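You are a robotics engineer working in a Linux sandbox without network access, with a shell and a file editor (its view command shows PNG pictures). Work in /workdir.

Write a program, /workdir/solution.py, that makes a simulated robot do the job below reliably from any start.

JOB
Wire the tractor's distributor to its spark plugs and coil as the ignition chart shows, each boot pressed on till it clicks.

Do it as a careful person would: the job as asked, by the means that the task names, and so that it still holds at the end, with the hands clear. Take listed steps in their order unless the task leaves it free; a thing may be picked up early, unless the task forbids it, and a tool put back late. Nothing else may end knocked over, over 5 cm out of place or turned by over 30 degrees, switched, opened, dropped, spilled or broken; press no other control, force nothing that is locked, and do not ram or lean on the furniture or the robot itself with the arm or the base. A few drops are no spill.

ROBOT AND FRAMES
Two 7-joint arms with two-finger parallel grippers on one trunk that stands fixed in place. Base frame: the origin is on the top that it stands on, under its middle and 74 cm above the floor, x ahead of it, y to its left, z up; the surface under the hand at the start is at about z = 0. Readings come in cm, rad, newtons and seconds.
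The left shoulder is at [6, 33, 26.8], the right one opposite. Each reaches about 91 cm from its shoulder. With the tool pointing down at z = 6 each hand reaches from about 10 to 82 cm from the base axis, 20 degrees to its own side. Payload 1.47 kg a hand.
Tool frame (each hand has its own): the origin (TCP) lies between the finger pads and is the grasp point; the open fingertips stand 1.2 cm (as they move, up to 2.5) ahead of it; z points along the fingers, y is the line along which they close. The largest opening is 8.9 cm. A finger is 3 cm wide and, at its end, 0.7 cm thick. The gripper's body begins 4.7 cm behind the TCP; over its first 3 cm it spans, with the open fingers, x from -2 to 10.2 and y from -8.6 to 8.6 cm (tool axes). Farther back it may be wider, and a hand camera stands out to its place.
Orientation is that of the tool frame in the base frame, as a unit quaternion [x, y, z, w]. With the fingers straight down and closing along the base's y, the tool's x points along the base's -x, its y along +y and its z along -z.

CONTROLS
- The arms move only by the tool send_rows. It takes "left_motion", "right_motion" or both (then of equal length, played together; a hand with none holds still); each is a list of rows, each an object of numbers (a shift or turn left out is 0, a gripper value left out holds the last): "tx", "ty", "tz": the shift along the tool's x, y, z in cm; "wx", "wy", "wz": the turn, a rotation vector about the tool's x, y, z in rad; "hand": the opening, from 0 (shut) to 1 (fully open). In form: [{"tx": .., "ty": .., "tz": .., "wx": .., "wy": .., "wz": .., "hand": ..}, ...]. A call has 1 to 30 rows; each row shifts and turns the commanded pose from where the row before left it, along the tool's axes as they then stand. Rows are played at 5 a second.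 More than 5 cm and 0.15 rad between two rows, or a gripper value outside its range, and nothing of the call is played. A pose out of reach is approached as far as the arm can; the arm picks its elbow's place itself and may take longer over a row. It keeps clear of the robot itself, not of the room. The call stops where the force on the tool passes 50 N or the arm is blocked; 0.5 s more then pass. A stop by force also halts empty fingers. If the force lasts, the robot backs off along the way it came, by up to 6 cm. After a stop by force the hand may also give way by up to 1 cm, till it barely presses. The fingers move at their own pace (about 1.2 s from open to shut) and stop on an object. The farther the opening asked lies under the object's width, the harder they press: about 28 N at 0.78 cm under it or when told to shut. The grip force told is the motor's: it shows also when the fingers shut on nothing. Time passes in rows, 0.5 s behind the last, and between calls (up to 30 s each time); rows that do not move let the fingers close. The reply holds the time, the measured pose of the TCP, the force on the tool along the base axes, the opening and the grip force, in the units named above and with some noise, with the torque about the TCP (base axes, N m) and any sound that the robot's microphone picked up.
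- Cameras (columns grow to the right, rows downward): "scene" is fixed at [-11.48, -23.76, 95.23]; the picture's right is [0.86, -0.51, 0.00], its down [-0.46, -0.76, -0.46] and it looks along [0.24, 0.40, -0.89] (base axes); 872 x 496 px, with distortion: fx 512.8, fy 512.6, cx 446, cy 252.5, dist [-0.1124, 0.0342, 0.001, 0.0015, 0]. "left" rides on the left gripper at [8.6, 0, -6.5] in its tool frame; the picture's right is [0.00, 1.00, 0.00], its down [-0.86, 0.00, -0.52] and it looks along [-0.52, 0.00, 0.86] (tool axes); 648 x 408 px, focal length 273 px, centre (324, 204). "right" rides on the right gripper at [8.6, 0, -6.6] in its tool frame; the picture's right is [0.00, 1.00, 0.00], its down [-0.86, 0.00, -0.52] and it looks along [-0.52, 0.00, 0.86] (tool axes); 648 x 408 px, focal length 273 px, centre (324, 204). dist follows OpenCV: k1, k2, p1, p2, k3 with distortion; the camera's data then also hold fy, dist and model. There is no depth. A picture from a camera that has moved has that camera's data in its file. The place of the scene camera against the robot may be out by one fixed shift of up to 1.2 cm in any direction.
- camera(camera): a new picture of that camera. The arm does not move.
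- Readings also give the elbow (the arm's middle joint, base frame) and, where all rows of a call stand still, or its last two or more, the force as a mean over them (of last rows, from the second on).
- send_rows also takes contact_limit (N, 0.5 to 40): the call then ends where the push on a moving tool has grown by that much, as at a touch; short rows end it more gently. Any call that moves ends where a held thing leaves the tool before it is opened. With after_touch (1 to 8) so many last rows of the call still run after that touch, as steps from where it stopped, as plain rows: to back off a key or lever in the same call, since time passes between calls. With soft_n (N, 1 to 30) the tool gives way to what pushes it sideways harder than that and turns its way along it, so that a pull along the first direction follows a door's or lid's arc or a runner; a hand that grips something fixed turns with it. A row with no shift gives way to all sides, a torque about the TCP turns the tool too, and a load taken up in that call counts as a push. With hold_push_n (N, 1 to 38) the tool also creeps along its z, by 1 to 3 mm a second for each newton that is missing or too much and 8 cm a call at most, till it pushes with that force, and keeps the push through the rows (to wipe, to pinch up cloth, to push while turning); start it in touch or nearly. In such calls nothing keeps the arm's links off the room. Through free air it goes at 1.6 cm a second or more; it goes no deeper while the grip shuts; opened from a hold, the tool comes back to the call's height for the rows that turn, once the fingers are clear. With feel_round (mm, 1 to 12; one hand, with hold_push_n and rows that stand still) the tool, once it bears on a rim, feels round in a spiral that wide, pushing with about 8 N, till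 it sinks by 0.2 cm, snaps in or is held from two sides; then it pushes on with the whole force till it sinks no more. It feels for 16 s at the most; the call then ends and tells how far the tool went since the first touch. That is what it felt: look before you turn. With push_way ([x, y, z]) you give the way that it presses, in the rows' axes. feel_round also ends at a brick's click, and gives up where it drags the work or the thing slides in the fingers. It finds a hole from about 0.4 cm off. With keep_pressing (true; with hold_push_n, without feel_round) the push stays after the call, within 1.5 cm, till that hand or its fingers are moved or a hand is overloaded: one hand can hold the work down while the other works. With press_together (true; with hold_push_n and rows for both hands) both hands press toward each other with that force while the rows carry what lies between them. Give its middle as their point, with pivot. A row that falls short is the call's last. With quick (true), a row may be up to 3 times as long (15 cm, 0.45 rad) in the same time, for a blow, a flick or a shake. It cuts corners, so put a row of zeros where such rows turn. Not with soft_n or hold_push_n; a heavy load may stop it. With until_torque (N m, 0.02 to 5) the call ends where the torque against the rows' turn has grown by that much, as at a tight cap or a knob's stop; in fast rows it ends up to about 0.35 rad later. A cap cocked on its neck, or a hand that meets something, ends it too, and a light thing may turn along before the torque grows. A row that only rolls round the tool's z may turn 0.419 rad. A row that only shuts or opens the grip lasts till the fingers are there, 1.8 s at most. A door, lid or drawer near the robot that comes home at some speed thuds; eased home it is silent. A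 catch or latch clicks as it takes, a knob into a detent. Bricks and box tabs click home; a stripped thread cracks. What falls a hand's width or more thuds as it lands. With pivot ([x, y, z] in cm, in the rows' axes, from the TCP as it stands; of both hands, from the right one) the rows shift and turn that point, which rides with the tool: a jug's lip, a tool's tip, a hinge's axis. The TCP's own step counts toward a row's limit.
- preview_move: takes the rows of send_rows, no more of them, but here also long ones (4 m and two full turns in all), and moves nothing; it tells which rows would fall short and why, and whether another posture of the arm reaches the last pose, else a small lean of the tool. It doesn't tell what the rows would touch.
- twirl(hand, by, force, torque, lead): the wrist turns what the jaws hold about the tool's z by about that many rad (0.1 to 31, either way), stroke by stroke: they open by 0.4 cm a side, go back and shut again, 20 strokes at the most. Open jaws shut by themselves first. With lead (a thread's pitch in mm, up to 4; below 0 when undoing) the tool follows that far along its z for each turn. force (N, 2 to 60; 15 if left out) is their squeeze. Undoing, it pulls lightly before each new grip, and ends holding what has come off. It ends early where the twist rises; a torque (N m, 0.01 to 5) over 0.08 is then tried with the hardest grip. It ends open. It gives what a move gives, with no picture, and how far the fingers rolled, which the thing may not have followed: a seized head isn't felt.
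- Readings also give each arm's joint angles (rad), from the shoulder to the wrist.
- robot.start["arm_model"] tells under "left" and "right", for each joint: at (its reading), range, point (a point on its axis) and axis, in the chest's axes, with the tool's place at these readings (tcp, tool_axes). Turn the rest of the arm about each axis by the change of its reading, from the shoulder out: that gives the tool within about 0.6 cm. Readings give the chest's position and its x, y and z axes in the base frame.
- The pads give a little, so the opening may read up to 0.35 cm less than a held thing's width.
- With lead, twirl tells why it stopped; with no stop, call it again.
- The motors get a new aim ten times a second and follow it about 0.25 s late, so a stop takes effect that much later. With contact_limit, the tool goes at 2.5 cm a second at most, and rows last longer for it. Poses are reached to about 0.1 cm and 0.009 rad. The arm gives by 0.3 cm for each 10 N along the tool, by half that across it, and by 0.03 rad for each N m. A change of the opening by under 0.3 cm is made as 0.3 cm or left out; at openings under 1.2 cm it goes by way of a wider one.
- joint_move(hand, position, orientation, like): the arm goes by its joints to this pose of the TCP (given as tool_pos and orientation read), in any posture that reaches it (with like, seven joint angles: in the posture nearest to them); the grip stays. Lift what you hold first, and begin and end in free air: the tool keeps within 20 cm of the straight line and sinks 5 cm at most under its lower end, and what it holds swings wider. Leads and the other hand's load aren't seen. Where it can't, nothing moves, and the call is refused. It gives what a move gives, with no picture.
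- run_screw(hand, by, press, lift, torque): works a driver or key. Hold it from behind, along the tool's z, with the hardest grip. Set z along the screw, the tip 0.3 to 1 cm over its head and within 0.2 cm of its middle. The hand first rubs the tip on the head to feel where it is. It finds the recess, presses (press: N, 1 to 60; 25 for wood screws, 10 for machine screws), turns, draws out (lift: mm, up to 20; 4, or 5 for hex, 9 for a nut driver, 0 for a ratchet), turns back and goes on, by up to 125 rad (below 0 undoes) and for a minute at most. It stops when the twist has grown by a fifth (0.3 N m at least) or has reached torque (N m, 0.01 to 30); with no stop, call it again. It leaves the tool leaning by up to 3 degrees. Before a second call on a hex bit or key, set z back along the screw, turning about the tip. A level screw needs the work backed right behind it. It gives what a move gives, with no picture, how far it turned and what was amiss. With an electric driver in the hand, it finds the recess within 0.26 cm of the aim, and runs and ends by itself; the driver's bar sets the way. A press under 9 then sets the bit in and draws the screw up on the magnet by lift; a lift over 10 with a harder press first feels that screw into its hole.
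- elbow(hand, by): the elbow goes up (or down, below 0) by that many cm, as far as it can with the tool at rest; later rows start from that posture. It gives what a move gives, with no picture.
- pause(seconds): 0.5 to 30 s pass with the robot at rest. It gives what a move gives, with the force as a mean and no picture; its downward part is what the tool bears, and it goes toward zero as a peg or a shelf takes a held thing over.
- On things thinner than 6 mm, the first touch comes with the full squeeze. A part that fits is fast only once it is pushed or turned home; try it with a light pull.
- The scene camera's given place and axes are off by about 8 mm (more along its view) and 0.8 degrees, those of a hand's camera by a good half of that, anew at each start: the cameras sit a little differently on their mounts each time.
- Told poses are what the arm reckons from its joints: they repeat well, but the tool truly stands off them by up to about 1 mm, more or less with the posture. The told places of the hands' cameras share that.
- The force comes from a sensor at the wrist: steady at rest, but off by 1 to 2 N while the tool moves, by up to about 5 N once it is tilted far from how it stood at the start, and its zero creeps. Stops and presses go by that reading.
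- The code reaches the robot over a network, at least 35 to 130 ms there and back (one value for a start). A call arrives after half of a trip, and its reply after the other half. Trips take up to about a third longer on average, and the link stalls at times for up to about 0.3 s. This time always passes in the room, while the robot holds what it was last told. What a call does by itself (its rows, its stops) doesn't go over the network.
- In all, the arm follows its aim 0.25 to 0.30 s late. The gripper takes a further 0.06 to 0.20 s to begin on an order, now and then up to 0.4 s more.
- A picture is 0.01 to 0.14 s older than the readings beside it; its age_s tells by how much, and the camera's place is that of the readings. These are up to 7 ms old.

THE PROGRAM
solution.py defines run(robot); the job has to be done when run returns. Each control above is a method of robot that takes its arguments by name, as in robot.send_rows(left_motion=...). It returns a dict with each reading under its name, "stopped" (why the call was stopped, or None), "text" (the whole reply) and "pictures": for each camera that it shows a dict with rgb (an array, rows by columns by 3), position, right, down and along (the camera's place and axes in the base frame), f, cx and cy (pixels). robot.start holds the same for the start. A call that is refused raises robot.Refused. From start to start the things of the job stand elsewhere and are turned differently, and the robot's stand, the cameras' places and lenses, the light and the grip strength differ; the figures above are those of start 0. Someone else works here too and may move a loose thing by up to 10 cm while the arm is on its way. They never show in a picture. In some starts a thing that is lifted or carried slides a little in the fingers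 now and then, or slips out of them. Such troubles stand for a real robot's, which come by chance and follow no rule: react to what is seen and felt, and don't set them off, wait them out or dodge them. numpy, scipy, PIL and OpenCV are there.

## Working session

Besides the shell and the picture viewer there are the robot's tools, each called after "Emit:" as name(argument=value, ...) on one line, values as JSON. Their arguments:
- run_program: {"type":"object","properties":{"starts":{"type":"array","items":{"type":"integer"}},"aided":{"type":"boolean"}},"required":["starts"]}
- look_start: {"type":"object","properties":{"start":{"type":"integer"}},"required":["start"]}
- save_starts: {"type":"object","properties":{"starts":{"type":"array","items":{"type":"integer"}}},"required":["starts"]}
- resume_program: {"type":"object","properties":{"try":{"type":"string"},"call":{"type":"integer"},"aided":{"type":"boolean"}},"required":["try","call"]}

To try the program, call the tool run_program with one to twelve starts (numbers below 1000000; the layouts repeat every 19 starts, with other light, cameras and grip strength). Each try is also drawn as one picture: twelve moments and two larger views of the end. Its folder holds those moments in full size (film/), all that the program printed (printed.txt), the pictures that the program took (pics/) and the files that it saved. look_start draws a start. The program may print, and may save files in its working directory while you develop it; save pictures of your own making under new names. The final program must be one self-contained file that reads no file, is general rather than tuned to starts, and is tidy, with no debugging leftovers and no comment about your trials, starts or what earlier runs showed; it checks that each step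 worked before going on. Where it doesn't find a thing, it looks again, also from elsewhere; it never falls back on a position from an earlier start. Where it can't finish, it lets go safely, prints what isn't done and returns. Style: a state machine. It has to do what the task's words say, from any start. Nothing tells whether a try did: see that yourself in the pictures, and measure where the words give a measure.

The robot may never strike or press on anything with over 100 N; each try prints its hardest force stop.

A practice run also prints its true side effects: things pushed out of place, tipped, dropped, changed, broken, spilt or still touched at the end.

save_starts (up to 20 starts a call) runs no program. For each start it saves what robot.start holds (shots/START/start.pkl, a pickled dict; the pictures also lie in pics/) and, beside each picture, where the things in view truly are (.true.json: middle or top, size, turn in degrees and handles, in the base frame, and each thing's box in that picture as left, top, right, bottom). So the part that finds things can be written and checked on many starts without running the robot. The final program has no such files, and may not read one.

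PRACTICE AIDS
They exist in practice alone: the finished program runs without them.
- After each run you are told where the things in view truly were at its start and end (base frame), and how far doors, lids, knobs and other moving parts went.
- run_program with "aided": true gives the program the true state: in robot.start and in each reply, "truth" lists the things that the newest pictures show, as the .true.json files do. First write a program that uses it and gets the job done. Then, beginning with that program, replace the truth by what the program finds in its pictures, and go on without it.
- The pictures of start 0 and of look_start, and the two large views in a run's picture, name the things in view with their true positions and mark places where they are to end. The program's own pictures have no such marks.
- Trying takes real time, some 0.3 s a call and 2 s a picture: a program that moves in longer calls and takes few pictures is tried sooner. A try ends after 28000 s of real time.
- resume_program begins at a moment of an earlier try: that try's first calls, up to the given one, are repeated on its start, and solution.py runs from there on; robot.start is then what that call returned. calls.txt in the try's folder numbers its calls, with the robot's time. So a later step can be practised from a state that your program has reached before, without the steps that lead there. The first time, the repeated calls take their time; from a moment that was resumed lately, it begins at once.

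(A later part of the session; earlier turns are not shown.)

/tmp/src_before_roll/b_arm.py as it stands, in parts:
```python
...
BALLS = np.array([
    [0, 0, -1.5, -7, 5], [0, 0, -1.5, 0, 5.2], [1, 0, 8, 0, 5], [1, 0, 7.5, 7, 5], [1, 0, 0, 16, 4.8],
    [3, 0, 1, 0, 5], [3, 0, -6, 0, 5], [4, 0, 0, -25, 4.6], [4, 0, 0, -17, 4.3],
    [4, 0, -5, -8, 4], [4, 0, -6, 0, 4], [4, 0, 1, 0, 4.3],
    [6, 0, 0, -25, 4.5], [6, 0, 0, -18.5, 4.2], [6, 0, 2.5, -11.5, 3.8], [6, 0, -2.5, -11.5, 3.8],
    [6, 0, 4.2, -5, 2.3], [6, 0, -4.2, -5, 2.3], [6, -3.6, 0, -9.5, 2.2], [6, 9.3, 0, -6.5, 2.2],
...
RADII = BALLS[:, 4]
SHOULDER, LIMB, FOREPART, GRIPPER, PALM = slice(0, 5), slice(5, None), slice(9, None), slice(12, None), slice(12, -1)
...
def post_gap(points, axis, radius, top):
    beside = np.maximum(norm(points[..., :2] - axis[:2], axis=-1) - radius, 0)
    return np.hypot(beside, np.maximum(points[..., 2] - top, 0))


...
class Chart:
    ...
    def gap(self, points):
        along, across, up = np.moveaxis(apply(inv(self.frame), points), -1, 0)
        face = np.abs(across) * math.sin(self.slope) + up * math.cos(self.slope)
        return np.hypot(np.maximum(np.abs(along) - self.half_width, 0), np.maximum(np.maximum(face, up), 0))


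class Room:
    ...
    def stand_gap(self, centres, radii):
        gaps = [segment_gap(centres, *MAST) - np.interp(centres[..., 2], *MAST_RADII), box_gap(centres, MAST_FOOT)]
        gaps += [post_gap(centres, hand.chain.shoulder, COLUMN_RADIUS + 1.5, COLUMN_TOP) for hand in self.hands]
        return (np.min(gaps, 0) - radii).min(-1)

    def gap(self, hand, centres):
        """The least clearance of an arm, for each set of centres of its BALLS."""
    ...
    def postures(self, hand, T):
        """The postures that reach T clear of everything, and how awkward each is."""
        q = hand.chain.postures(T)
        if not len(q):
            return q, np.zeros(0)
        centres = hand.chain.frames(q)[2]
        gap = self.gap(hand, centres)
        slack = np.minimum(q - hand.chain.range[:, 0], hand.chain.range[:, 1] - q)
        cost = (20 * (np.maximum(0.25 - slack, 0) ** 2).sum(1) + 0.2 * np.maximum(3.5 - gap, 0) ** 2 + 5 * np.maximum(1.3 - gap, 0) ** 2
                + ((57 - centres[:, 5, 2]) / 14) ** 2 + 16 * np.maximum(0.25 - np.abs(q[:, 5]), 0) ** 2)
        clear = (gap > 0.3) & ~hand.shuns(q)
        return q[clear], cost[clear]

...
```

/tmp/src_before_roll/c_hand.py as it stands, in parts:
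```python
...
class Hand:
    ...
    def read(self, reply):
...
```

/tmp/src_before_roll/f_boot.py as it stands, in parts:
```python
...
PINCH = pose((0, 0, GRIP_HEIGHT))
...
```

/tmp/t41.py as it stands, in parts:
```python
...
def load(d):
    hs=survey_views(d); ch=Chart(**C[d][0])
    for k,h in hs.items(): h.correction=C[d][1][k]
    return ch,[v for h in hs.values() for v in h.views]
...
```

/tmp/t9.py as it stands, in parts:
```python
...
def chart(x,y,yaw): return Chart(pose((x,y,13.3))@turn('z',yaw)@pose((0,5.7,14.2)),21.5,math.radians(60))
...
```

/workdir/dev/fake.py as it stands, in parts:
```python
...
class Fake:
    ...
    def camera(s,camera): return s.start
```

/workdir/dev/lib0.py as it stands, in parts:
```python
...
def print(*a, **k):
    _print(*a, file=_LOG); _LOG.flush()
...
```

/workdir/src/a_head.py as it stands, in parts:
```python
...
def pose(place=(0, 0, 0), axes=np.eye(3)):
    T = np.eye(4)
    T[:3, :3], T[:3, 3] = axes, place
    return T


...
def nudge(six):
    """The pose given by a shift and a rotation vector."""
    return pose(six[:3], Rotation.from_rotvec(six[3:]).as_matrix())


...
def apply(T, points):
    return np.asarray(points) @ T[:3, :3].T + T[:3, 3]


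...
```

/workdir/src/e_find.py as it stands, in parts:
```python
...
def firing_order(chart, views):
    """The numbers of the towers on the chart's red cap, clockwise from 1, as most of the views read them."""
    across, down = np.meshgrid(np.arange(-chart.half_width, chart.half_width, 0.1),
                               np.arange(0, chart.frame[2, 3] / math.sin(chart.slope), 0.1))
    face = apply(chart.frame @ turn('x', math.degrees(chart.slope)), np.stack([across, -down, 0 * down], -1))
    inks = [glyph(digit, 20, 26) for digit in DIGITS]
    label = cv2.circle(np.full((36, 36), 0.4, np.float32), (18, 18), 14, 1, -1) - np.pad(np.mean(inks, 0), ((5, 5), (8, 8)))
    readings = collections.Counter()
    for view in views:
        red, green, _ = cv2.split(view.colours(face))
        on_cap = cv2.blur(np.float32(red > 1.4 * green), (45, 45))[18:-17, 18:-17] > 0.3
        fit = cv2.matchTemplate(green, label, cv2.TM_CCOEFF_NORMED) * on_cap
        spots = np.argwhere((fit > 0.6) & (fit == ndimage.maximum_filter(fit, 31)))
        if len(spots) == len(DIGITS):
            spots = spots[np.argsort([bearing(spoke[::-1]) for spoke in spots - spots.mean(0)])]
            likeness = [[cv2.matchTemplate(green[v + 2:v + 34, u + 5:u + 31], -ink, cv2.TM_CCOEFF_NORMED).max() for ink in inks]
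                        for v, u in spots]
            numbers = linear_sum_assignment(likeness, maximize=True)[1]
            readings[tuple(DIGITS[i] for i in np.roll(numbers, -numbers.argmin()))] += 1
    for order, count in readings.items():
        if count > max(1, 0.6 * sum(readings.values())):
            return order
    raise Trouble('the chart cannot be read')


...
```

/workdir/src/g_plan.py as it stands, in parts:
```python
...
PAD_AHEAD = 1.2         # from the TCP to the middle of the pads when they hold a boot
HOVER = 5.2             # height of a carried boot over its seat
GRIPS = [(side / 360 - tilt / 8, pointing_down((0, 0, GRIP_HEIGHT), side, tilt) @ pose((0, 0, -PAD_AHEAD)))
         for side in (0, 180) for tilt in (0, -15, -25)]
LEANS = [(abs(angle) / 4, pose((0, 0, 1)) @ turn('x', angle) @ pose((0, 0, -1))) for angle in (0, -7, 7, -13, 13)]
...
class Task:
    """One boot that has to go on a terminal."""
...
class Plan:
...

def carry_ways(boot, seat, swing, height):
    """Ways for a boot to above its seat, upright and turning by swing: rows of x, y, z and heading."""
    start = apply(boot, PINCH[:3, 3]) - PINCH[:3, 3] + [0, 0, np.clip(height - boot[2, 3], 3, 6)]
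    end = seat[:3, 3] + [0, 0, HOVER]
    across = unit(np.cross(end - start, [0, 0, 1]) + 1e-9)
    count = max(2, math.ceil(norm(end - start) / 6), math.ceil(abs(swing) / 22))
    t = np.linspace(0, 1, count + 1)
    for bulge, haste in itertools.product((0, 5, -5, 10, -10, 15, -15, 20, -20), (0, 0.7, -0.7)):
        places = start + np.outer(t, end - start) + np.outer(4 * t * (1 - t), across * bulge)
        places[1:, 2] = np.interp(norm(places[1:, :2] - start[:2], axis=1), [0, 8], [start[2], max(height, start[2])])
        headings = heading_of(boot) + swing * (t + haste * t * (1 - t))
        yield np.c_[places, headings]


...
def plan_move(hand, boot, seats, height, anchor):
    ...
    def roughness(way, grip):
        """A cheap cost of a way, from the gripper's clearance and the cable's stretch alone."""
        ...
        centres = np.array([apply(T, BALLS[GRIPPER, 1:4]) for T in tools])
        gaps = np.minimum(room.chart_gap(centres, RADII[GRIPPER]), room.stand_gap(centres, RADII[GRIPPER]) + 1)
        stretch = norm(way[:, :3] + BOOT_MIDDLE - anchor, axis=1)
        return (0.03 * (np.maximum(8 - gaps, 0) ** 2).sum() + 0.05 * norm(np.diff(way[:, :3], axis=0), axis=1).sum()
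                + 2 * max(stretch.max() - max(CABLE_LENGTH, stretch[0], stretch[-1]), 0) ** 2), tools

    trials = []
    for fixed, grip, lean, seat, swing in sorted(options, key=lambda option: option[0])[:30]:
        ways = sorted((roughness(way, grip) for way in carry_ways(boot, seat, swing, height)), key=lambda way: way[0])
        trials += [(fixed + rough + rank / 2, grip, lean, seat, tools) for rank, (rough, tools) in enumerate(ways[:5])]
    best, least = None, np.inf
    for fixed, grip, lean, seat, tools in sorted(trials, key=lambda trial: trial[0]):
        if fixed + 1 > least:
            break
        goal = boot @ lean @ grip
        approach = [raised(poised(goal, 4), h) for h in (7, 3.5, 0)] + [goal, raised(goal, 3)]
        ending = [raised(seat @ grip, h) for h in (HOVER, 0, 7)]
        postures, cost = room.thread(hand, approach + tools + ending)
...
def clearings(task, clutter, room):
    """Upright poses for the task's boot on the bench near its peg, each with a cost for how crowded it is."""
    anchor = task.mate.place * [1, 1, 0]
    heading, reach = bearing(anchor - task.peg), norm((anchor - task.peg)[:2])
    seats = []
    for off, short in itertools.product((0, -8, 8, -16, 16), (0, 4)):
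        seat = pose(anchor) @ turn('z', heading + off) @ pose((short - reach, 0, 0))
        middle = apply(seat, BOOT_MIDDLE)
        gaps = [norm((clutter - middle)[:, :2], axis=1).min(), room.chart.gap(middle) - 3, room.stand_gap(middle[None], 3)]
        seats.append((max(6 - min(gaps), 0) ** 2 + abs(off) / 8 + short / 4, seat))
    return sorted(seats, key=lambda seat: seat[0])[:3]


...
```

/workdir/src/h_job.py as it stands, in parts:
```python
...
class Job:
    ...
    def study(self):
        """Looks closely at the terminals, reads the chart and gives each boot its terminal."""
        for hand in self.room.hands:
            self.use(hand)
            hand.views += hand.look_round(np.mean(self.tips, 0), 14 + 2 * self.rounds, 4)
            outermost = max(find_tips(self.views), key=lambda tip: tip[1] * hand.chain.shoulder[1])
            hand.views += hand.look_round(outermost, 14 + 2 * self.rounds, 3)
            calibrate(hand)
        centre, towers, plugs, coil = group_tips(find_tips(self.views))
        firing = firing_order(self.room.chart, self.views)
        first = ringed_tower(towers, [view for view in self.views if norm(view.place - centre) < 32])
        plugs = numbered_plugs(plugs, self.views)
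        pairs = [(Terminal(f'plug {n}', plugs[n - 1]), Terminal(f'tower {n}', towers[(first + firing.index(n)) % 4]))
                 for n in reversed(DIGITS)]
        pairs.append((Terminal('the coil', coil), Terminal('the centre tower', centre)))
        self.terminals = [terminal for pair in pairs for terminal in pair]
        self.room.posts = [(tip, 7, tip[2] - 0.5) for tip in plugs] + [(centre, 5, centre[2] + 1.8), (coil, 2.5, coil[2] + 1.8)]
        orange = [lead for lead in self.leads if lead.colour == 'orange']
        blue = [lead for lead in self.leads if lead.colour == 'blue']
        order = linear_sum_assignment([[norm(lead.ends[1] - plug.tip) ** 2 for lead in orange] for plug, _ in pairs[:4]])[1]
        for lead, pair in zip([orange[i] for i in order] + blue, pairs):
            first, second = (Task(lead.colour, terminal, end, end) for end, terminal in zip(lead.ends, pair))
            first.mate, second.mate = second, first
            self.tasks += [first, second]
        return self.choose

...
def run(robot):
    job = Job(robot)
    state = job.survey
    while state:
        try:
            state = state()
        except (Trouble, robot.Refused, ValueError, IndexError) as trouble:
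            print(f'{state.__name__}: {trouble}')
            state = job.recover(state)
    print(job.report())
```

```bash
cd /workdir && cat src/f_boot.py; cat dev/hook.py; cat dev/s7.py; cat dev/s2.py; cat dev/mkres.py
```

```text
# ---------------------------------------------------------------- finding the boots and leads

def circles(axis, height, sections):
    """Points on circles round the x or z axis of a boot; each section is a place on that axis and a radius."""
    t = np.linspace(0, 2 * np.pi, 24, endpoint=False)
    points = np.concatenate([np.c_[r * np.cos(t), r * np.sin(t), np.full(24, at)] for at, r in sections])
    return (points if axis == 'z' else points[:, ::-1]) + [0, 0, height]


BOOT_PARTS = (circles('z', 0, [(0, 0.88), (3.45, 0.9), (3.7, 0.7)]), circles('x', 2.9, [(0.5, 0.58), (1.9, 0.45)]))
CABLE_ROOT = circles('x', 2.9, [(1.9, 0.35)])
GRIP_HEIGHT = 2.6
PINCH = pose((0, 0, GRIP_HEIGHT))
BOOT_MIDDLE, BOOT_OUTLET = np.array([0, 0, 1.9]), np.array([1.9, 0, 2.9])
CABLE_LENGTH, STRIDE = 36, 1.5


@dataclass(eq=False)
class Lead:
    colour: str
    ends: list      # where the middles of its boots are, the one nearer the robot first


def cable_masks(rgb):
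    red, green, blue = np.moveaxis(rgb, -1, 0)
    return {'orange': (red > 80) & (green < 0.63 * red) & (blue < 0.7 * green),
            'blue': (blue > 60) & (blue > 1.35 * green) & (blue > 1.3 * red)}


def outline(view, boot):
    """Points of the boot (in its own frame) along its outline in the view, and the outline's normals there."""
    flats = [np.float32(view.project(apply(boot, part))) for part in BOOT_PARTS]
    hulls = [cv2.convexHull(flat, returnPoints=False)[:, 0] for flat in flats]
    points, normals = [], []
    for k, (part, flat, hull) in enumerate(zip(BOOT_PARTS, flats, hulls)):
        loop = np.append(hull, hull[0])
        sides = np.diff(flat[loop], axis=0)
        run = np.r_[0, np.cumsum(norm(sides, axis=1))]
        at = np.linspace(0, run[-1], 40 if k else 80, endpoint=False)
        spots = np.stack([np.interp(at, run, column) for column in part[loop].T], 1)
        sides = sides[np.minimum(np.searchsorted(run, at, 'right') - 1, len(sides) - 1)]
        other = flats[1 - k][hulls[1 - k]]
        free = [cv2.pointPolygonTest(other, tuple(p), True) < -0.7 for p in view.project(apply(boot, spots))]
        points.append(spots[free])
        normals.append(unit(sides[free, ::-1] * [1, -1] + 1e-9))
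    eye = unit(apply(inv(boot), view.place) - BOOT_OUTLET)
    if 0.25 < eye[0] < 0.9:
        near = CABLE_ROOT[unit(CABLE_ROOT - BOOT_OUTLET) @ unit(eye * [0, 1, 1]) > 0.7]
        points.append(near)
        normals.append(unit(view.project(apply(boot, near + [0.3, 0, 0])) - view.project(apply(boot, near))))
    return np.concatenate(points), np.concatenate(normals)


def edges(view, boot, reach):
    """Looks across the outline, up to reach cm, for the step from black to lighter.

    Gives the outline's points and normals where there is one, the pixels of the steps, and the share found."""
    points, normals = outline(view, boot)
    pixels = view.project(apply(boot, points))
    span = int(np.clip(round(reach * view.f / norm(boot[:3, 3] - view.place)), 2, 30))
    steps = np.arange(-span - 2, span + 2.1, 0.5)
    lines = np.float32(pixels[:, None] + steps[:, None] * normals[:, None])
    profile = cv2.remap(view.value, lines, None, cv2.INTER_LINEAR)
    inner, outer, slope = profile[:, :-8], profile[:, 8:], profile[:, 6:-2] - profile[:, 2:-6]
    fitting = (inner > 0) & (inner < 1.15 * view.black) & (outer > np.maximum(1.5 * inner + 10, view.black))
    best = (slope * fitting * (1 - 0.4 * np.abs(steps[4:-4]) / span)).argmax(1)
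    found = fitting[np.arange(len(best)), best]
    weight = np.maximum(slope, 0) ** 2 * (np.abs(np.arange(slope.shape[1]) - best[:, None]) <= 3) + 1e-9
    pixels = pixels + normals * (weight @ steps[4:-4] / weight.sum(1))[:, None]
    return points[found], normals[found], pixels[found], found.mean()


def fit_boot(views, guess, doubt=None, reaches=(0.8, 0.5, 0.3, 0.2)):
    """Moves the boot from guess till its outline lies on the edges in the views.

    doubt gives a new pose's distances from what is expected, in standard deviations.
    Returns the pose and the share of the outline that lies on an edge in each view."""
    boot = guess
    for reach in reaches:
        found = [edges(view, boot, reach) for view in views]

        def misses(T):
            return [((view.project(apply(T, points)) - pixels) * normals).sum(1)
                    for view, (points, normals, pixels, _) in zip(views, found)]

        def residuals(T):
            near = six_of(inv(boot) @ T) / [1, 1, 1, 0.5, 0.5, 0.5]
            return np.concatenate(misses(T)), np.r_[near, doubt(T) if doubt else []]

        fitted = boot
        for _ in range(3):
            edge, prior = residuals(fitted)
            weight = np.r_[0.7 / np.hypot(1, edge / (5 * reach)) ** 2, np.ones(len(prior))]
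            now = np.r_[edge, prior]
            slopes = np.stack([np.concatenate(residuals(fitted @ nudge(d))) - now for d in np.eye(6) * 1e-3], 1) * 1e3
            fitted = fitted @ nudge(-np.linalg.lstsq(slopes * weight[:, None], now * weight, rcond=None)[0])
        boot = fitted
    shares = [share * (np.abs(miss) < 1).mean() if len(miss) else 0 for miss, (*_, share) in zip(misses(boot), found)]
    return boot, np.array(shares)


def cable_share(views, boot, colour):
    """In what share of the views the cable shows where it should leave the boot."""
    root = apply(boot, BOOT_OUTLET + np.linspace(0.1, 0.9, 5)[:, None] * [1, 0, 0])
    return np.mean([cable_masks(view.colours(root[None]))[colour].any() for view in views])


def find_boot(views, guesses, colour):
    """The best of the fits from the guesses, or None if no two views bear it out."""
    def rated(boot, shares):
        return np.sort(shares)[-3:].mean() + 0.3 * cable_share(views, boot, colour), np.sort(shares)[-2], boot

    rough = [rated(*fit_boot(views, guess, reaches=(1, 0.5, 0.3))) for guess in guesses]
    _, second, boot = rated(*fit_boot(views, max(rough, key=lambda fit: fit[0])[2], reaches=(0.3, 0.2, 0.2)))
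    return boot if second > 0.55 and cable_share(views, boot, colour) > 0.3 else None


def standing(middle):
    """Guesses for an upright boot whose outlet may point anywhere."""
    return [pose(middle) @ turn('z', yaw) @ pose(-BOOT_MIDDLE) for yaw in range(0, 360, 45)]


def lying(views, cable, colour):
    """Guesses for the boot at the end of a traced cable: for each roll round the cable, the pose thereabouts that
    covers most black and has the cable at its outlet."""
    out = unit(cable[-3] - cable[-1])
    along = pose(cable[-1]) @ turn('z', bearing(out)) @ turn('y', -math.degrees(math.asin(out[2])))
    jitter = np.array([nudge(six) for six in np.random.default_rng(0).normal(0, [1.3, 0.3, 0.3, 0.2, 0.35, 0.35], (4000, 6))])
    parts = np.concatenate(BOOT_PARTS)[::5] * [0.9, 0.8, 1], BOOT_OUTLET + np.outer([0.3, 0.8], [1, 0, 0])
    masks = [(np.float32(view.value < view.black), np.float32(cable_masks(view.rgb)[colour])) for view in views]
    guesses = []
    for roll in range(0, 360, 30):
        boots = along @ turn('x', roll) @ jitter @ pose(-BOOT_OUTLET)
        body, root = (boots[:, None, :3, 3] + part @ boots[:, :3, :3].transpose(0, 2, 1) for part in parts)
        scores = sum(view.sample(black, body).mean(1) + 0.4 * view.sample(coloured, root).mean(1)
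                     for view, (black, coloured) in zip(views, masks))
        guesses.append(boots[scores.argmax()])
    return guesses


def held_boot(view, gripped):
    """Where the boot's mouth is in the tool's frame, or None if it isn't made out.

    Since it was gripped it may have slid and tipped between the pads. The camera sees tipping poorly, so only half
    of that is believed."""
    tool = view.told @ inv(view.hand.mount)

    def doubt(boot):
        change = six_of(inv(gripped @ PINCH) @ inv(tool) @ boot @ PINCH)
        return change / [0.08, 0.05, 0.5, 0.005, 0.12, 0.3]

    guesses = [tool @ gripped @ pose((0, 0, -slide)) for slide in (0, 0.7, 1.4)]
    fits = [fit_boot([view], guess, doubt, (0.5, 0.3, 0.2)) for guess in guesses]
    boot, shares = max(fits, key=lambda fit: fit[1][0] - 0.001 * (doubt(fit[0]) ** 2).sum())
    return gripped @ pose((inv(tool @ gripped) @ boot)[:3, 3] * [0.5, 0, 1]) if shares[0] > 0.15 else None


def cable_ends(view):
    """For each stretch of cable in the view: its colour and the places of the boot-sized black blobs it touches."""
    black = cv2.morphologyEx(np.uint8(view.value < view.black), cv2.MORPH_OPEN, np.ones((3, 3)))
    _, blobs, stats, middles = cv2.connectedComponentsWithStats(black)
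    places = np.array([view.at_height(pixel, 2.7) for pixel in middles])
    reach = norm(places - view.place, axis=1)
    area = stats[:, cv2.CC_STAT_AREA] * (reach / view.f) ** 2 * ((places - view.place) @ view.pose[:3, 2] / reach) ** 3
    sized = (area > 2) & (area < 10) & (reach < 60)
    for colour, mask in cable_masks(view.rgb).items():
        count, stretches, sizes, _ = cv2.connectedComponentsWithStats(cv2.dilate(np.uint8(mask), np.ones((3, 3))))
        for k in range(1, count):
            if sizes[k, cv2.CC_STAT_AREA] > 40:
                touched = np.unique(blobs[cv2.dilate(np.uint8(stretches == k), np.ones((5, 5))) > 0])
                yield colour, [places[i] for i in touched if sized[i]]


def find_leads(views):
    """The leads on the bench: pairs of boots, each seen several times, that a view shows joined by a cable."""
    stretches = [stretch for view in views for stretch in cable_ends(view)]
    leads = []
    for colour in sorted({colour for colour, _ in stretches}):
        own = [ends for seen, ends in stretches if seen == colour]
        boots = np.array([end for ends in own for end in ends])
        pairs = np.array([sorted(ends, key=lambda end: norm(end[:2])) for ends in own
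                          if len(ends) == 2 and norm(ends[0] - ends[1]) > 10])
        while len(pairs):
            best = pairs[(norm(pairs[:, None] - pairs, axis=3).max(2) < 2).sum(1).argmax()]
            sightings = [boots[norm(boots - end, axis=1) < 2] for end in best]
            if min(map(len, sightings)) > 1:
                leads.append(Lead(colour, [np.median(places, 0) for places in sightings]))
            pairs = pairs[norm(pairs - best, axis=2).min(1) > 2.5]
    return leads


def trace_cable(views, start, colour):
    """Points along the cable that leaves the boot at start: the smooth line that the views bear out best."""
    def nearness(mask):
        return np.exp(-cv2.distanceTransform(np.uint8(~mask), cv2.DIST_L2, 3) / 2)

    maps = []
    for view in views:
        cable, like_red_paint = cable_masks(view.rgb)[colour], view.rgb[..., 1] < 0.38 * view.rgb[..., 0]
        maps.append(0.65 * nearness(cable) + 0.35 * nearness(cable & ~like_red_paint))

    def gain(points):
        seen = np.array([view.sample(near, points[None], np.nan)[0] for view, near in zip(views, maps)])
        return np.nansum(seen, 0) / (np.isfinite(seen).sum(0) + 1) - 0.3 - (points[:, 2] < -0.3)

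    ways = unit(np.random.default_rng(0).normal(size=(800, 3)))
    lines = start + ways[:, None] * [[1.5], [3]]
    scores, best = gain(lines[:, -1]), (-np.inf, None)
    for _ in range(round(CABLE_LENGTH / STRIDE)):
        keep = np.argsort(-scores)
        keep = keep[np.sort(np.unique(np.round(2 * lines[keep, -1]), axis=0, return_index=True)[1])[:150]]
        lines, scores = lines[keep], scores[keep]
        best = max(best, (scores[0], lines[0, 1:]), key=lambda pair: pair[0])
        straight = unit(lines[:, -1] - lines[:, -2]) @ ways.T
        i, j = np.nonzero(straight > 0.7)
        lines = np.concatenate([lines[i], lines[i, -1:] + STRIDE * ways[j, None]], 1)
        scores = scores[i] + gain(lines[:, -1]) - (1 - straight[i, j])
    return best[1]


_LOG = open('log.txt', 'w')
np.set_printoptions(precision=2, suppress=True, linewidth=200)
def log(*a): print(*a, file=_LOG); _LOG.flush()
def prime(robot):
    """after a resume: give robot.start both hands' pictures and readings"""
    pics = {s: robot.camera(camera=s)['pictures'][s] for s in ('left', 'right')}
    rep = robot.pause(seconds=0.5)
    robot.start.update({k: v for k, v in rep.items() if k != 'pictures'}); robot.start['pictures'] = pics
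    if 'arm_model' not in robot.start: log('no arm model', list(robot.start))
def before(job, state):
    """lets go of some boots early on their way, once each"""
    rng, t, h = _TR['rng'], job.task, job.hand
    if state == job.carry and not hasattr(t, 'tested'):
        t.tested = True
        if rng.uniform() < 0.5:
            k = int(rng.integers(-1, 3))
            h.move(raised(h.aim, 3), 1)
            if k >= 0: h.follow(job.plan.carry[:k + 1])
            at = apply(h.tool @ job.held, BOOT_MIDDLE)
            h.grip(0.3); h.robot.pause(seconds=1)
            log('DROP', t.terminal.name, 'k %d' % k, 'at', at)
            raise Trouble('dropped')
    return state
"""builds a solution that resumes run at a choose: args run call [only this terminal] [awkward]"""
import sys,glob,pickle,re,os,base64,numpy as np
for f in sorted(glob.glob('/workdir/src/*.py')): exec(open(f).read())
d=glob.glob('/workdir/runs/'+sys.argv[1])[0]; call=int(sys.argv[2]); only=sys.argv[3] if len(sys.argv)>3 else None
if os.path.exists(d+'/dumps.pkl'):
    dumps=pickle.load(open(d+'/dumps.pkl','rb')); assert call in dumps,sorted(dumps); blob=dumps[call]
else:
    L=open(d+'/log.txt').read(); num=lambda s: np.array([float(x) for x in s.split()])
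    terms=[(m[0],num(m[1])) for m in re.findall(r'\n      ((?:plug|tower|the)[a-z0-9 ]*?) \[(.*?)\]',L)]
    m=re.search(r'chart \[(.*?)\] yaw (\S+) lean \[.*?\] (\S+)',L); chart=dict(frame=pose(num(m[1]))@turn('z',float(m[2])),half_width=float(m[3]),slope=math.radians(60))
    cor={v['side']:v['correction'] for t in pickle.load(open(d+'/search.pkl','rb'))['traces'] for v in t['views']}
    done={}; out=None
    for l in L.split('\n'):
        m=re.match(r'#(\d+) t=\d+ (\w+) (.*)',l)
        if m and int(m[1])>call: break
        if m and m[2]=='release': done[m[3]]=out
        m=re.search(r'outlet (\S+)',l)
        if m: out=float(m[1])
    tasks=[]
    for k,(n,tip) in enumerate(terms):
        peg=np.array([33. if k%2 else 2.,[-10,47,53,59,-16][k//2],2.7]); seat=Terminal(n,tip).seat(done[n]) if n in done else None
        tasks.append(dict(colour='blue' if k>7 else 'orange',terminal=dict(name=n,tip=tip,boot=seat),peg=peg,place=peg if seat is None else apply(seat,BOOT_MIDDLE),setbacks=int(n==only)))
    T=[t[1] for t in terms]
    blob=pickle.dumps(dict(tips=T,chart=chart,floor=16.4,posts=[(t,7,t[2]-0.5) for t in T[0:8:2]]+[(T[9],5,T[9][2]+1.8),(T[8],2.5,T[8][2]+1.8)],corrections=[cor.get(s,np.eye(4)) for s in('left','right')],tasks=tasks))
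open('/workdir/dev/res.py','w').write("""import base64
early = prime
def begin(job):
    d = pickle.loads(base64.b64decode(%r)); only = %r
    job.tips, job.room.chart, job.room.posts, job.room.floor = d['tips'], Chart(**d['chart']), d['posts'], d['floor']
    for h, c in zip(job.room.hands, d['corrections']): h.correction = c
    job.tasks = [Task(**dict(t, terminal=Terminal(**t['terminal']))) for t in d['tasks']]; job.terminals = [t.terminal for t in job.tasks]
    for k, t in enumerate(job.tasks): t.mate = job.tasks[k ^ 1]
    if only:
        for t in job.tasks:
            if t.terminal.name == only: t.setbacks = max(1, min(t.setbacks, 1))
            elif not t.done and t.mate.terminal.name != only: t.setbacks = 99
    return job.choose
def before(job, state):
    if %r and any(t.done and t.terminal.name == %r for t in job.tasks): return lambda: None
    if state == job.inspect: return lambda: None
    return state
"""%(base64.b64encode(blob).decode(),only,bool(only),only))
os.system('sh /workdir/dev/mk.sh res')
```

```bash
cd /workdir && cat > solution.py <<'EOF'
import numpy as np
def run(robot):
    s = robot.start
    for k in s:
        if k.startswith('left') or k in ('stopped','text'): print(k, s[k])
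    robot.camera(camera='scene'); robot.camera(camera='left'); r = robot.camera(camera='right')
    for t in r.get('truth') or []:
        if 'boot' in t['name']: print(t['name'], t['centre'], t.get('yaw'), t.get('tilt'))
EOF
```

```text
(no output)
```

Emit:
resume_program(try="041_start115", call=284, aided=true)

```text
start 115: the program ran to its end; ended at 386 s after 3 calls; force stops 1, the hardest at 66 N; side effects: ht lead is still touched; picture: runs/042_start115/film.png
truly, at the start (base frame, cm): orange ignition lead middle [17.5, 59.0, 1.5]; orange lead boot middle [2.0, 59.0, 2.7], turned 0.0 degrees; orange lead boot middle [33.0, 59.0, 2.7], turned 180.0 degrees; orange ignition lead middle [17.5, 53.0, 1.5]; orange lead boot middle [2.0, 53.0, 2.7], turned 0.0 degrees; orange lead boot middle [33.0, 53.0, 2.7], turned 180.0 degrees; orange ignition lead middle [17.5, 47.0, 1.5]; orange lead boot middle [2.0, 47.0, 2.7], turned 0.0 degrees; orange lead boot middle [33.0, 47.0, 2.7], turned 180.0 degrees; orange ignition lead middle [17.5, -10.0, 1.5]; orange lead boot middle [2.0, -10.0, 2.7], turned 0.0 degrees; orange lead boot middle [33.0, -10.0, 2.7], turned -180.0 degrees; blue ignition lead middle [17.5, -16.0, 1.5]; blue lead boot middle [2.0, -16.0, 2.7], turned 0.0 degrees; blue lead boot middle [33.0, -16.0, 2.7], turned -180.0 degrees; ignition chart middle [44.5, 20.2, 13.3], turned -96.0 degrees
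truly, at the end (base frame, cm): orange ignition lead middle [17.5, 59.0, 1.5]; orange lead boot middle [2.0, 59.0, 2.7], turned 0.0 degrees; orange lead boot middle [33.0, 59.0, 2.7], turned 180.0 degrees; orange ignition lead middle [17.5, 53.1, 1.5]; orange lead boot middle [2.0, 53.0, 2.7], turned 0.0 degrees; orange lead boot middle [33.0, 53.0, 2.7], turned 179.0 degrees; orange ignition lead middle [26.5, 30.8, 8.1]; orange lead boot middle [20.4, 16.0, 9.9], turned 67.0 degrees; orange lead boot middle [30.4, 44.8, 1.7], turned -83.0 degrees; orange ignition lead middle [19.8, 6.4, 8.6]; orange lead boot middle [20.5, 6.1, 9.9], turned -51.0 degrees; orange lead boot middle [10.0, 17.0, 9.7], turned -44.0 degrees; blue ignition lead middle [17.5, -16.0, 1.5]; blue lead boot middle [2.0, -16.0, 2.7], turned 0.0 degrees; blue lead boot middle [33.0, -16.0, 2.7], turned -180.0 degrees; ignition chart middle [44.5, 20.2, 13.3], turned -96.0 degrees
stopped stopped (left hand): the force on the tool passed its limit at 66 N (the readings are from after the stop); the commanded pose is now the measured one
text time: 385.8
left_tool_pos: [26.54, 38.99, 10.01]
left_orientation: [0.772, 0.594, -0.18, 0.138]
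left_wrist_force: [0.6, -0.3, 2.1]
left_wrist_torque: [0.08, -0.04, 0.01]
left_width: 0.65
left_gripper_force: 27.6
left_joint angles: [-0.693, -0.407, 0.122, 2.826, 0.387, 1.107, 0.482]
left_elbow: [1.21, 28.2, 55.79]
right_tool_pos: [40.99, -52.15, 39.3]
right_orientation: [0.969, -0.247, 0.019, 0.005]
right_wrist_force: [-0.5, -0.4, 0.0]
right_wrist_torque: [0.06, -0.07, 0.01]
right_width: 3.76
right_gripper_force: 0.0
right_joint angles: [-0.496, -0.279, -0.003, 1.866, -0.002, 1.515, 0.0]
right_elbow: [3.29, -31.61, 56.4]
chest position: [-0.01, -0.0, 26.82]
chest axes: [[1.0, 0.0, 0.0], [0.0, 1.0, 0.0], [0.0, 0.0, 1.0]]
stops so far: 1, the hardest at 66 N
stopped (left hand): the force on the tool passed its limit at 66 N (the readings are from after the stop); the commanded pose is now the measured one
left_tool_pos [26.54, 38.99, 10.01]
left_orientation [0.772, 0.594, -0.18, 0.138]
left_wrist_force [0.6, -0.3, 2.1]
left_wrist_torque [0.08, -0.04, 0.01]
left_width 0.65
left_gripper_force 27.6
left_joint angles [-0.693, -0.407, 0.122, 2.826, 0.387, 1.107, 0.482]
left_elbow [1.21, 28.2, 55.79]
orange lead boot [2.0, 59.0, 2.7] 0.0 0
orange lead boot [33.0, 59.0, 2.7] 180.0 0
orange lead boot [2.0, 53.0, 2.7] 0.0 0
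orange lead boot [33.0, 53.0, 2.7] 179.0 0
orange lead boot [20.4, 16.0, 9.9] 67.0 0
orange lead boot [30.4, 44.8, 1.7] -83.0 70
orange lead boot [20.5, 6.1, 9.9] -51.0 0
orange lead boot [10.0, 17.0, 9.7] -44.0 1
blue lead boot [2.0, -16.0, 2.7] 0.0 0
blue lead boot [33.0, -16.0, 2.7] -180.0 0
```

```bash
cd /workdir; ls runs/042_start115 runs/042_start115/pics | head -30; cat solution.py | head -20
```

```text
runs/042_start115:
calls.txt
film
film.png
pics
printed.txt
solution.py

runs/042_start115/pics:
324_scene.json
324_scene.png
325_left.json
325_left.png
326_right.json
326_right.png
import numpy as np
def run(robot):
    s = robot.start
    for k in s:
        if k.startswith('left') or k in ('stopped','text'): print(k, s[k])
    robot.camera(camera='scene'); robot.camera(camera='left'); r = robot.camera(camera='right')
    for t in r.get('truth') or []:
        if 'boot' in t['name']: print(t['name'], t['centre'], t.get('yaw'), t.get('tilt'))
```

View /workdir/runs/042_start115/film.png

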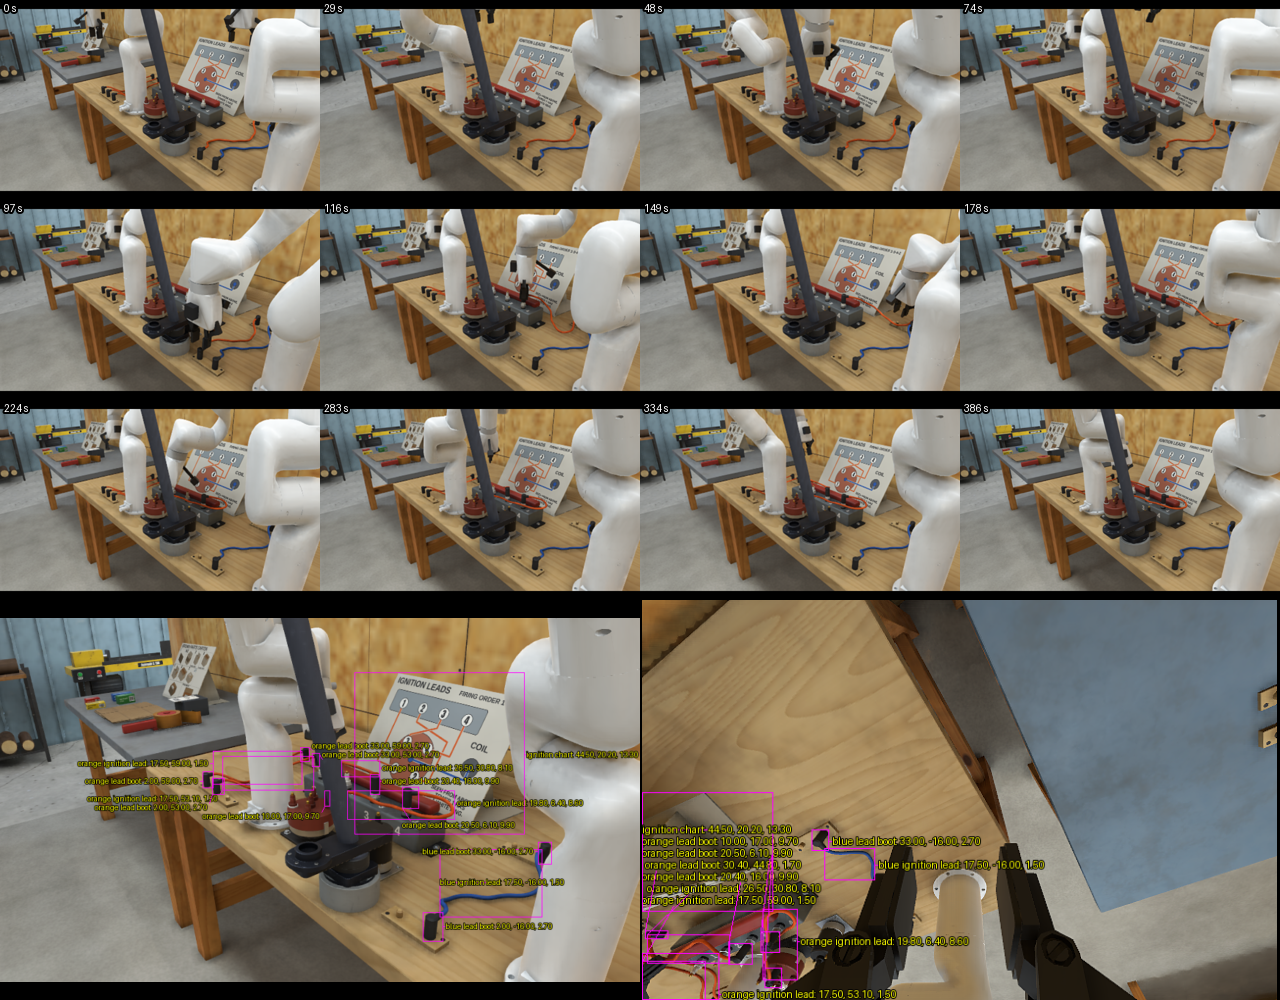

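View /workdir/runs/042_start115/pics/325_left.png

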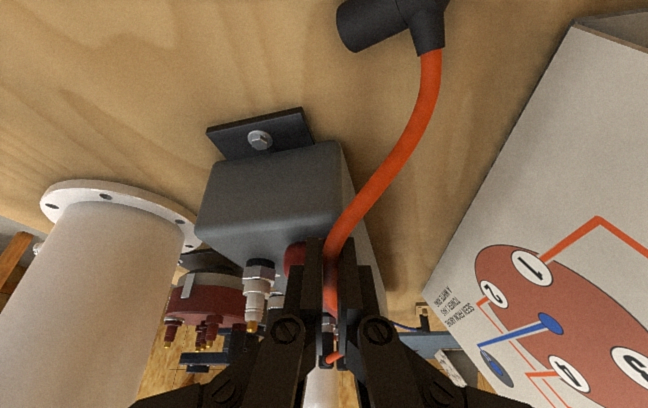

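```bash
cd /workdir && cat > /tmp/t50.py <<'EOF'
import glob,pickle
for f in sorted(glob.glob('/workdir/src/*.py')): exec(open(f).read())
np.set_printoptions(precision=2,suppress=True,linewidth=160)
T=pose([26.54,38.99,10.01],Rotation.from_quat([0.772,0.594,-0.18,0.138]).as_matrix())
print(T)
print(np.c_[apply(T,BALLS[GRIPPER,1:4]),RADII[GRIPPER]])
print('body corners', apply(T,[[x,y,z] for x in(-2,10.2) for y in (-4,4) for z in (-4.7,-7.7)]))
d=pickle.load(open('/workdir/runs/041_start115/dumps.pkl','rb'))[260]
print(d['posts'],d['floor'],d['chart'])
EOF
python3 /tmp/t50.py
```

```text
[[ 0.23  0.97 -0.11 26.54]
 [ 0.87 -0.26 -0.43 38.99]
 [-0.44 -0.   -0.9  10.01]
 [ 0.    0.    0.    1.  ]]
[[29.39 49.66 32.44  4.5 ]
 [28.65 46.89 26.61  4.2 ]
 [30.27 43.26 20.33  3.8 ]
 [25.43 44.54 20.33  3.8 ]
 [31.17 40.05 14.49  2.3 ]
 [23.05 42.2  14.5   2.3 ]
 [26.8  39.92 20.12  2.2 ]
 [29.42 49.83 11.73  2.2 ]
 [29.11 48.67 16.78  1.5 ]
 [26.6  39.2  10.46  2.8 ]]
body corners [[22.75 40.29 15.11]
 [23.09 41.57 17.8 ]
 [30.48 38.24 15.11]
 [30.82 39.52 17.8 ]
 [25.55 50.87  9.72]
 [25.89 52.15 12.42]
 [33.29 48.82  9.72]
 [33.63 50.1  12.41]]Traceback (most recent call last):
  File "/tmp/t50.py", line 9, in <module>
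    print(d['posts'],d['floor'],d['chart'])
          ~^^^^^^^^^
TypeError: byte indices must be integers or slices, not str
```

```bash
cd /workdir && cp -r src /tmp/src_before_lift && python3 - <<'EOF'
import re
p='src/g_plan.py'; s=open(p).read()
s=s.replace("""HOVER = 5.2             # height of a carried boot over its seat
""","""HOVER = 5.2             # height of a carried boot over its seat
RAMP = 8                # after its lift, a boot climbs to its full height within this distance
""")
s=s.replace('''def carry_ways(boot, seat, swing, height):
    """Ways for a boot to above its seat, upright and turning by swing: rows of x, y, z and heading."""
    start = apply(boot, PINCH[:3, 3]) - PINCH[:3, 3] + [0, 0, np.clip(height - boot[2, 3], 3, 6)]
''','''def carry_ways(boot, seat, swing, height, posts):
    """Ways for a boot to above its seat, upright and turning by swing: rows of x, y, z and heading."""
    hemmed_in = min(post_gap(boot[:3, 3], *post) for post in posts) < RAMP
    lift = np.clip(height - boot[2, 3], 3, np.inf if hemmed_in else 6)
    start = apply(boot, PINCH[:3, 3]) - PINCH[:3, 3] + [0, 0, lift]
''')
s=s.replace("axis=1), [0, 8], [start[2]","axis=1), [0, RAMP], [start[2]")
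s=s.replace("""        ways = sorted((roughness(way, grip) for way in carry_ways(boot, seat, swing, height)), key=lambda way: way[0])
""","""        ways = [roughness(way, grip) for way in carry_ways(boot, seat, swing, height, room.posts)]
        ways.sort(key=lambda way: way[0])
""")
open(p,'w').write(s)
p='src/h_job.py'; s=open(p).read()
s=s.replace("except (Trouble, robot.Refused, ValueError, IndexError) as trouble:","except (Trouble, robot.Refused, ValueError, IndexError, cv2.error) as trouble:")
open(p,'w').write(s)
EOF
diff -r /tmp/src_before_lift src; awk 'length>120{print FILENAME":"FNR": "length}' src/*.py; python3 dev/mkres.py 041_start115 260 "tower 3"; python3 -c "import ast;ast.parse(open('/workdir/solution.py').read())"
```

```text
diff -r /tmp/src_before_lift/g_plan.py src/g_plan.py
5a6
> RAMP = 8                # after its lift, a boot climbs to its full height within this distance
68c69
< def carry_ways(boot, seat, swing, height):
---
> def carry_ways(boot, seat, swing, height, posts):
70c71,73
<     start = apply(boot, PINCH[:3, 3]) - PINCH[:3, 3] + [0, 0, np.clip(height - boot[2, 3], 3, 6)]
---
>     hemmed_in = min(post_gap(boot[:3, 3], *post) for post in posts) < RAMP
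>     lift = np.clip(height - boot[2, 3], 3, np.inf if hemmed_in else 6)
>     start = apply(boot, PINCH[:3, 3]) - PINCH[:3, 3] + [0, 0, lift]
77c80
<         places[1:, 2] = np.interp(norm(places[1:, :2] - start[:2], axis=1), [0, 8], [start[2], max(height, start[2])])
---
>         places[1:, 2] = np.interp(norm(places[1:, :2] - start[:2], axis=1), [0, RAMP], [start[2], max(height, start[2])])
123c126,127
<         ways = sorted((roughness(way, grip) for way in carry_ways(boot, seat, swing, height)), key=lambda way: way[0])
---
>         ways = [roughness(way, grip) for way in carry_ways(boot, seat, swing, height, room.posts)]
>         ways.sort(key=lambda way: way[0])
diff -r /tmp/src_before_lift/h_job.py src/h_job.py
327c327
<         except (Trouble, robot.Refused, ValueError, IndexError) as trouble:
---
>         except (Trouble, robot.Refused, ValueError, IndexError, cv2.error) as trouble:
src/b_arm.py:155: 136
src/e_find.py:55: 124
src/e_find.py:64: 128
src/f_boot.py:128: 126
src/g_plan.py:80: 121
src/g_plan.py:158: 123
src/h_job.py:79: 128
src/h_job.py:82: 124
```

Emit:
resume_program(try="041_start115", call=260, aided=true)

```text
start 115: the program crashed; ended at 351 s after 3 calls; force stops 0; side effects: none; picture: runs/043_start115/film.png
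truly, at the start (base frame, cm): orange ignition lead middle [17.5, 59.0, 1.5]; orange lead boot middle [2.0, 59.0, 2.7], turned 0.0 degrees; orange lead boot middle [33.0, 59.0, 2.7], turned 180.0 degrees; orange ignition lead middle [17.5, 53.0, 1.5]; orange lead boot middle [2.0, 53.0, 2.7], turned 0.0 degrees; orange lead boot middle [33.0, 53.0, 2.7], turned 180.0 degrees; orange ignition lead middle [17.5, 47.0, 1.5]; orange lead boot middle [2.0, 47.0, 2.7], turned 0.0 degrees; orange lead boot middle [33.0, 47.0, 2.7], turned 180.0 degrees; orange ignition lead middle [17.5, -10.0, 1.5]; orange lead boot middle [2.0, -10.0, 2.7], turned 0.0 degrees; orange lead boot middle [33.0, -10.0, 2.7], turned -180.0 degrees; blue ignition lead middle [17.5, -16.0, 1.5]; blue lead boot middle [2.0, -16.0, 2.7], turned 0.0 degrees; blue lead boot middle [33.0, -16.0, 2.7], turned -180.0 degrees; ignition chart middle [44.5, 20.2, 13.3], turned -96.0 degrees
truly, at the end (base frame, cm): orange ignition lead middle [17.5, 59.0, 1.5]; orange lead boot middle [2.0, 59.0, 2.7], turned 0.0 degrees; orange lead boot middle [33.0, 59.0, 2.7], turned 180.0 degrees; orange ignition lead middle [17.5, 53.1, 1.5]; orange lead boot middle [2.0, 53.0, 2.7], turned 0.0 degrees; orange lead boot middle [33.0, 53.0, 2.7], turned 179.0 degrees; orange ignition lead middle [27.3, 30.2, 8.1]; orange lead boot middle [20.4, 16.0, 9.9], turned 67.0 degrees; orange lead boot middle [33.5, 42.2, 2.1], turned -113.0 degrees; orange ignition lead middle [19.8, 6.4, 8.6]; orange lead boot middle [20.5, 6.1, 9.9], turned -51.0 degrees; orange lead boot middle [10.0, 17.0, 9.7], turned -44.0 degrees; blue ignition lead middle [17.5, -16.0, 1.5]; blue lead boot middle [2.0, -16.0, 2.7], turned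 0.0 degrees; blue lead boot middle [33.0, -16.0, 2.7], turned -180.0 degrees
Traceback (most recent call last):
  File "solution.py", line 1587, in run
    state = begin(job)
  File "solution.py", line 1614, in begin
    job.tasks = [Task(**dict(t, terminal=Terminal(**t['terminal']))) for t in d['tasks']]; job.terminals = [t.terminal for t in job.tasks]
                 ~~~~^^^^^^^^^^^^^^^^^^^^^^^^^^^^^^^^^^^^^^^^^^^^^^^
TypeError: Task.__init__() got an unexpected keyword argument 'tested'
```

```bash
cd /workdir && python3 - <<'EOF'
def rep(p,a,b):
    s=open(p).read(); assert s.count(a)==1,(p,a,s.count(a)); open(p,'w').write(s.replace(a,b))
rep('dev/mkres.py',"    job.tasks = [Task(**dict(t,","    for t in d['tasks']: t.pop('tested', None)\n    job.tasks = [Task(**dict(t,")
rep('src/b_arm.py',"""        cost = (20 * (np.maximum(0.25 - slack, 0) ** 2).sum(1) + 0.2 * np.maximum(3.5 - gap, 0) ** 2 + 5 * np.maximum(1.3 - gap, 0) ** 2
""","""        cost = (20 * (np.maximum(0.25 - slack, 0) ** 2).sum(1)
                + 0.2 * np.maximum(3.5 - gap, 0) ** 2 + 5 * np.maximum(1.3 - gap, 0) ** 2
""")
rep('src/e_find.py',"""    label = cv2.circle(np.full((36, 36), 0.4, np.float32), (18, 18), 14, 1, -1) - np.pad(np.mean(inks, 0), ((5, 5), (8, 8)))
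""","""    disc = cv2.circle(np.full((36, 36), 0.4, np.float32), (18, 18), 14, 1, -1)
    label = disc - np.pad(np.mean(inks, 0), ((5, 5), (8, 8)))
""")
rep('src/e_find.py',"""            likeness = [[cv2.matchTemplate(green[v + 2:v + 34, u + 5:u + 31], -ink, cv2.TM_CCOEFF_NORMED).max() for ink in inks]
                        for v, u in spots]
""","""            patches = [green[v + 2:v + 34, u + 5:u + 31] for v, u in spots]
            likeness = [[cv2.matchTemplate(patch, -ink, cv2.TM_CCOEFF_NORMED).max() for ink in inks]
                        for patch in patches]
""")
rep('src/f_boot.py',"""    jitter = np.array([nudge(six) for six in np.random.default_rng(0).normal(0, [1.3, 0.3, 0.3, 0.2, 0.35, 0.35], (4000, 6))])
""","""    spread = [1.3, 0.3, 0.3, 0.2, 0.35, 0.35]
    jitter = np.array([nudge(six) for six in np.random.default_rng(0).normal(0, spread, (4000, 6))])
""")
rep('src/g_plan.py',"""        places[1:, 2] = np.interp(norm(places[1:, :2] - start[:2], axis=1), [0, RAMP], [start[2], max(height, start[2])])
""","""        gone = norm(places[1:, :2] - start[:2], axis=1)
        places[1:, 2] = np.interp(gone, [0, RAMP], [start[2], max(height, start[2])])
""")
rep('src/g_plan.py',"""        gaps = [norm((clutter - middle)[:, :2], axis=1).min(), room.chart.gap(middle) - 3, room.stand_gap(middle[None], 3)]
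""","""        gaps = [norm((clutter - middle)[:, :2], axis=1).min(), room.chart.gap(middle) - 3,
                room.stand_gap(middle[None], 3)]
""")
rep('src/h_job.py',"""        self.room.posts = [(tip, 7, tip[2] - 0.5) for tip in plugs] + [(centre, 5, centre[2] + 1.8), (coil, 2.5, coil[2] + 1.8)]
""","""        self.room.posts = [(tip, 7, tip[2] - 0.5) for tip in plugs]
        self.room.posts += [(centre, 5, centre[2] + 1.8), (coil, 2.5, coil[2] + 1.8)]
""")
rep('src/h_job.py',"""        order = linear_sum_assignment([[norm(lead.ends[1] - plug.tip) ** 2 for lead in orange] for plug, _ in pairs[:4]])[1]
        for lead, pair in zip([orange[i] for i in order] + blue, pairs):
""","""        spans = [[norm(lead.ends[1] - plug.tip) ** 2 for lead in orange] for plug, _ in pairs[:4]]
        for lead, pair in zip([orange[i] for i in linear_sum_assignment(spans)[1]] + blue, pairs):
""")
EOF
awk 'length>120{print FILENAME":"FNR": "length}' src/*.py; python3 dev/mkres.py 041_start115 260 "tower 3"; python3 -c "import ast;ast.parse(open('/workdir/solution.py').read())"
```

```text
(no output)
```

Emit:
resume_program(try="041_start115", call=260, aided=true)

```text
start 115: the program ran to its end; ended at 567 s after 150 calls; force stops 1, the hardest at 50 N; side effects: none; picture: runs/044_start115/film.png
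truly, at the start (base frame, cm): orange ignition lead middle [17.5, 59.0, 1.5]; orange lead boot middle [2.0, 59.0, 2.7], turned 0.0 degrees; orange lead boot middle [33.0, 59.0, 2.7], turned 180.0 degrees; orange ignition lead middle [17.5, 53.0, 1.5]; orange lead boot middle [2.0, 53.0, 2.7], turned 0.0 degrees; orange lead boot middle [33.0, 53.0, 2.7], turned 180.0 degrees; orange ignition lead middle [17.5, 47.0, 1.5]; orange lead boot middle [2.0, 47.0, 2.7], turned 0.0 degrees; orange lead boot middle [33.0, 47.0, 2.7], turned 180.0 degrees; orange ignition lead middle [17.5, -10.0, 1.5]; orange lead boot middle [2.0, -10.0, 2.7], turned 0.0 degrees; orange lead boot middle [33.0, -10.0, 2.7], turned -180.0 degrees; blue ignition lead middle [17.5, -16.0, 1.5]; blue lead boot middle [2.0, -16.0, 2.7], turned 0.0 degrees; blue lead boot middle [33.0, -16.0, 2.7], turned -180.0 degrees; ignition chart middle [44.5, 20.2, 13.3], turned -96.0 degrees
truly, at the end (base frame, cm): orange ignition lead middle [17.5, 59.0, 1.5]; orange lead boot middle [2.0, 59.0, 2.7], turned 0.0 degrees; orange lead boot middle [33.0, 59.0, 2.7], turned 180.0 degrees; orange ignition lead middle [17.5, 53.1, 1.5]; orange lead boot middle [2.0, 53.0, 2.7], turned 0.0 degrees; orange ignition lead middle [21.2, 21.6, 9.0]; orange lead boot middle [20.4, 16.0, 9.9], turned 66.0 degrees; orange lead boot middle [10.0, 22.5, 9.7], turned -14.0 degrees; orange ignition lead middle [19.8, 6.4, 8.6]; orange lead boot middle [20.5, 6.1, 9.9], turned -51.0 degrees; orange lead boot middle [10.0, 17.0, 9.7], turned -44.0 degrees; blue ignition lead middle [17.5, -16.0, 1.5]; blue lead boot middle [2.0, -16.0, 2.7], turned 0.0 degrees; blue lead boot middle [33.0, -16.0, 2.7], turned -180.0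 degrees; ignition chart middle [44.5, 20.2, 13.3], turned -96.0 degrees
tow tower 3 the left arm was stopped on its way
grasp tower 3 the fingers met something beside the boo
Not done: there is no boot on plug 2, tower 2, plug 1, tower 1, the coil, the centre tower. time 567.2 calls 147
```

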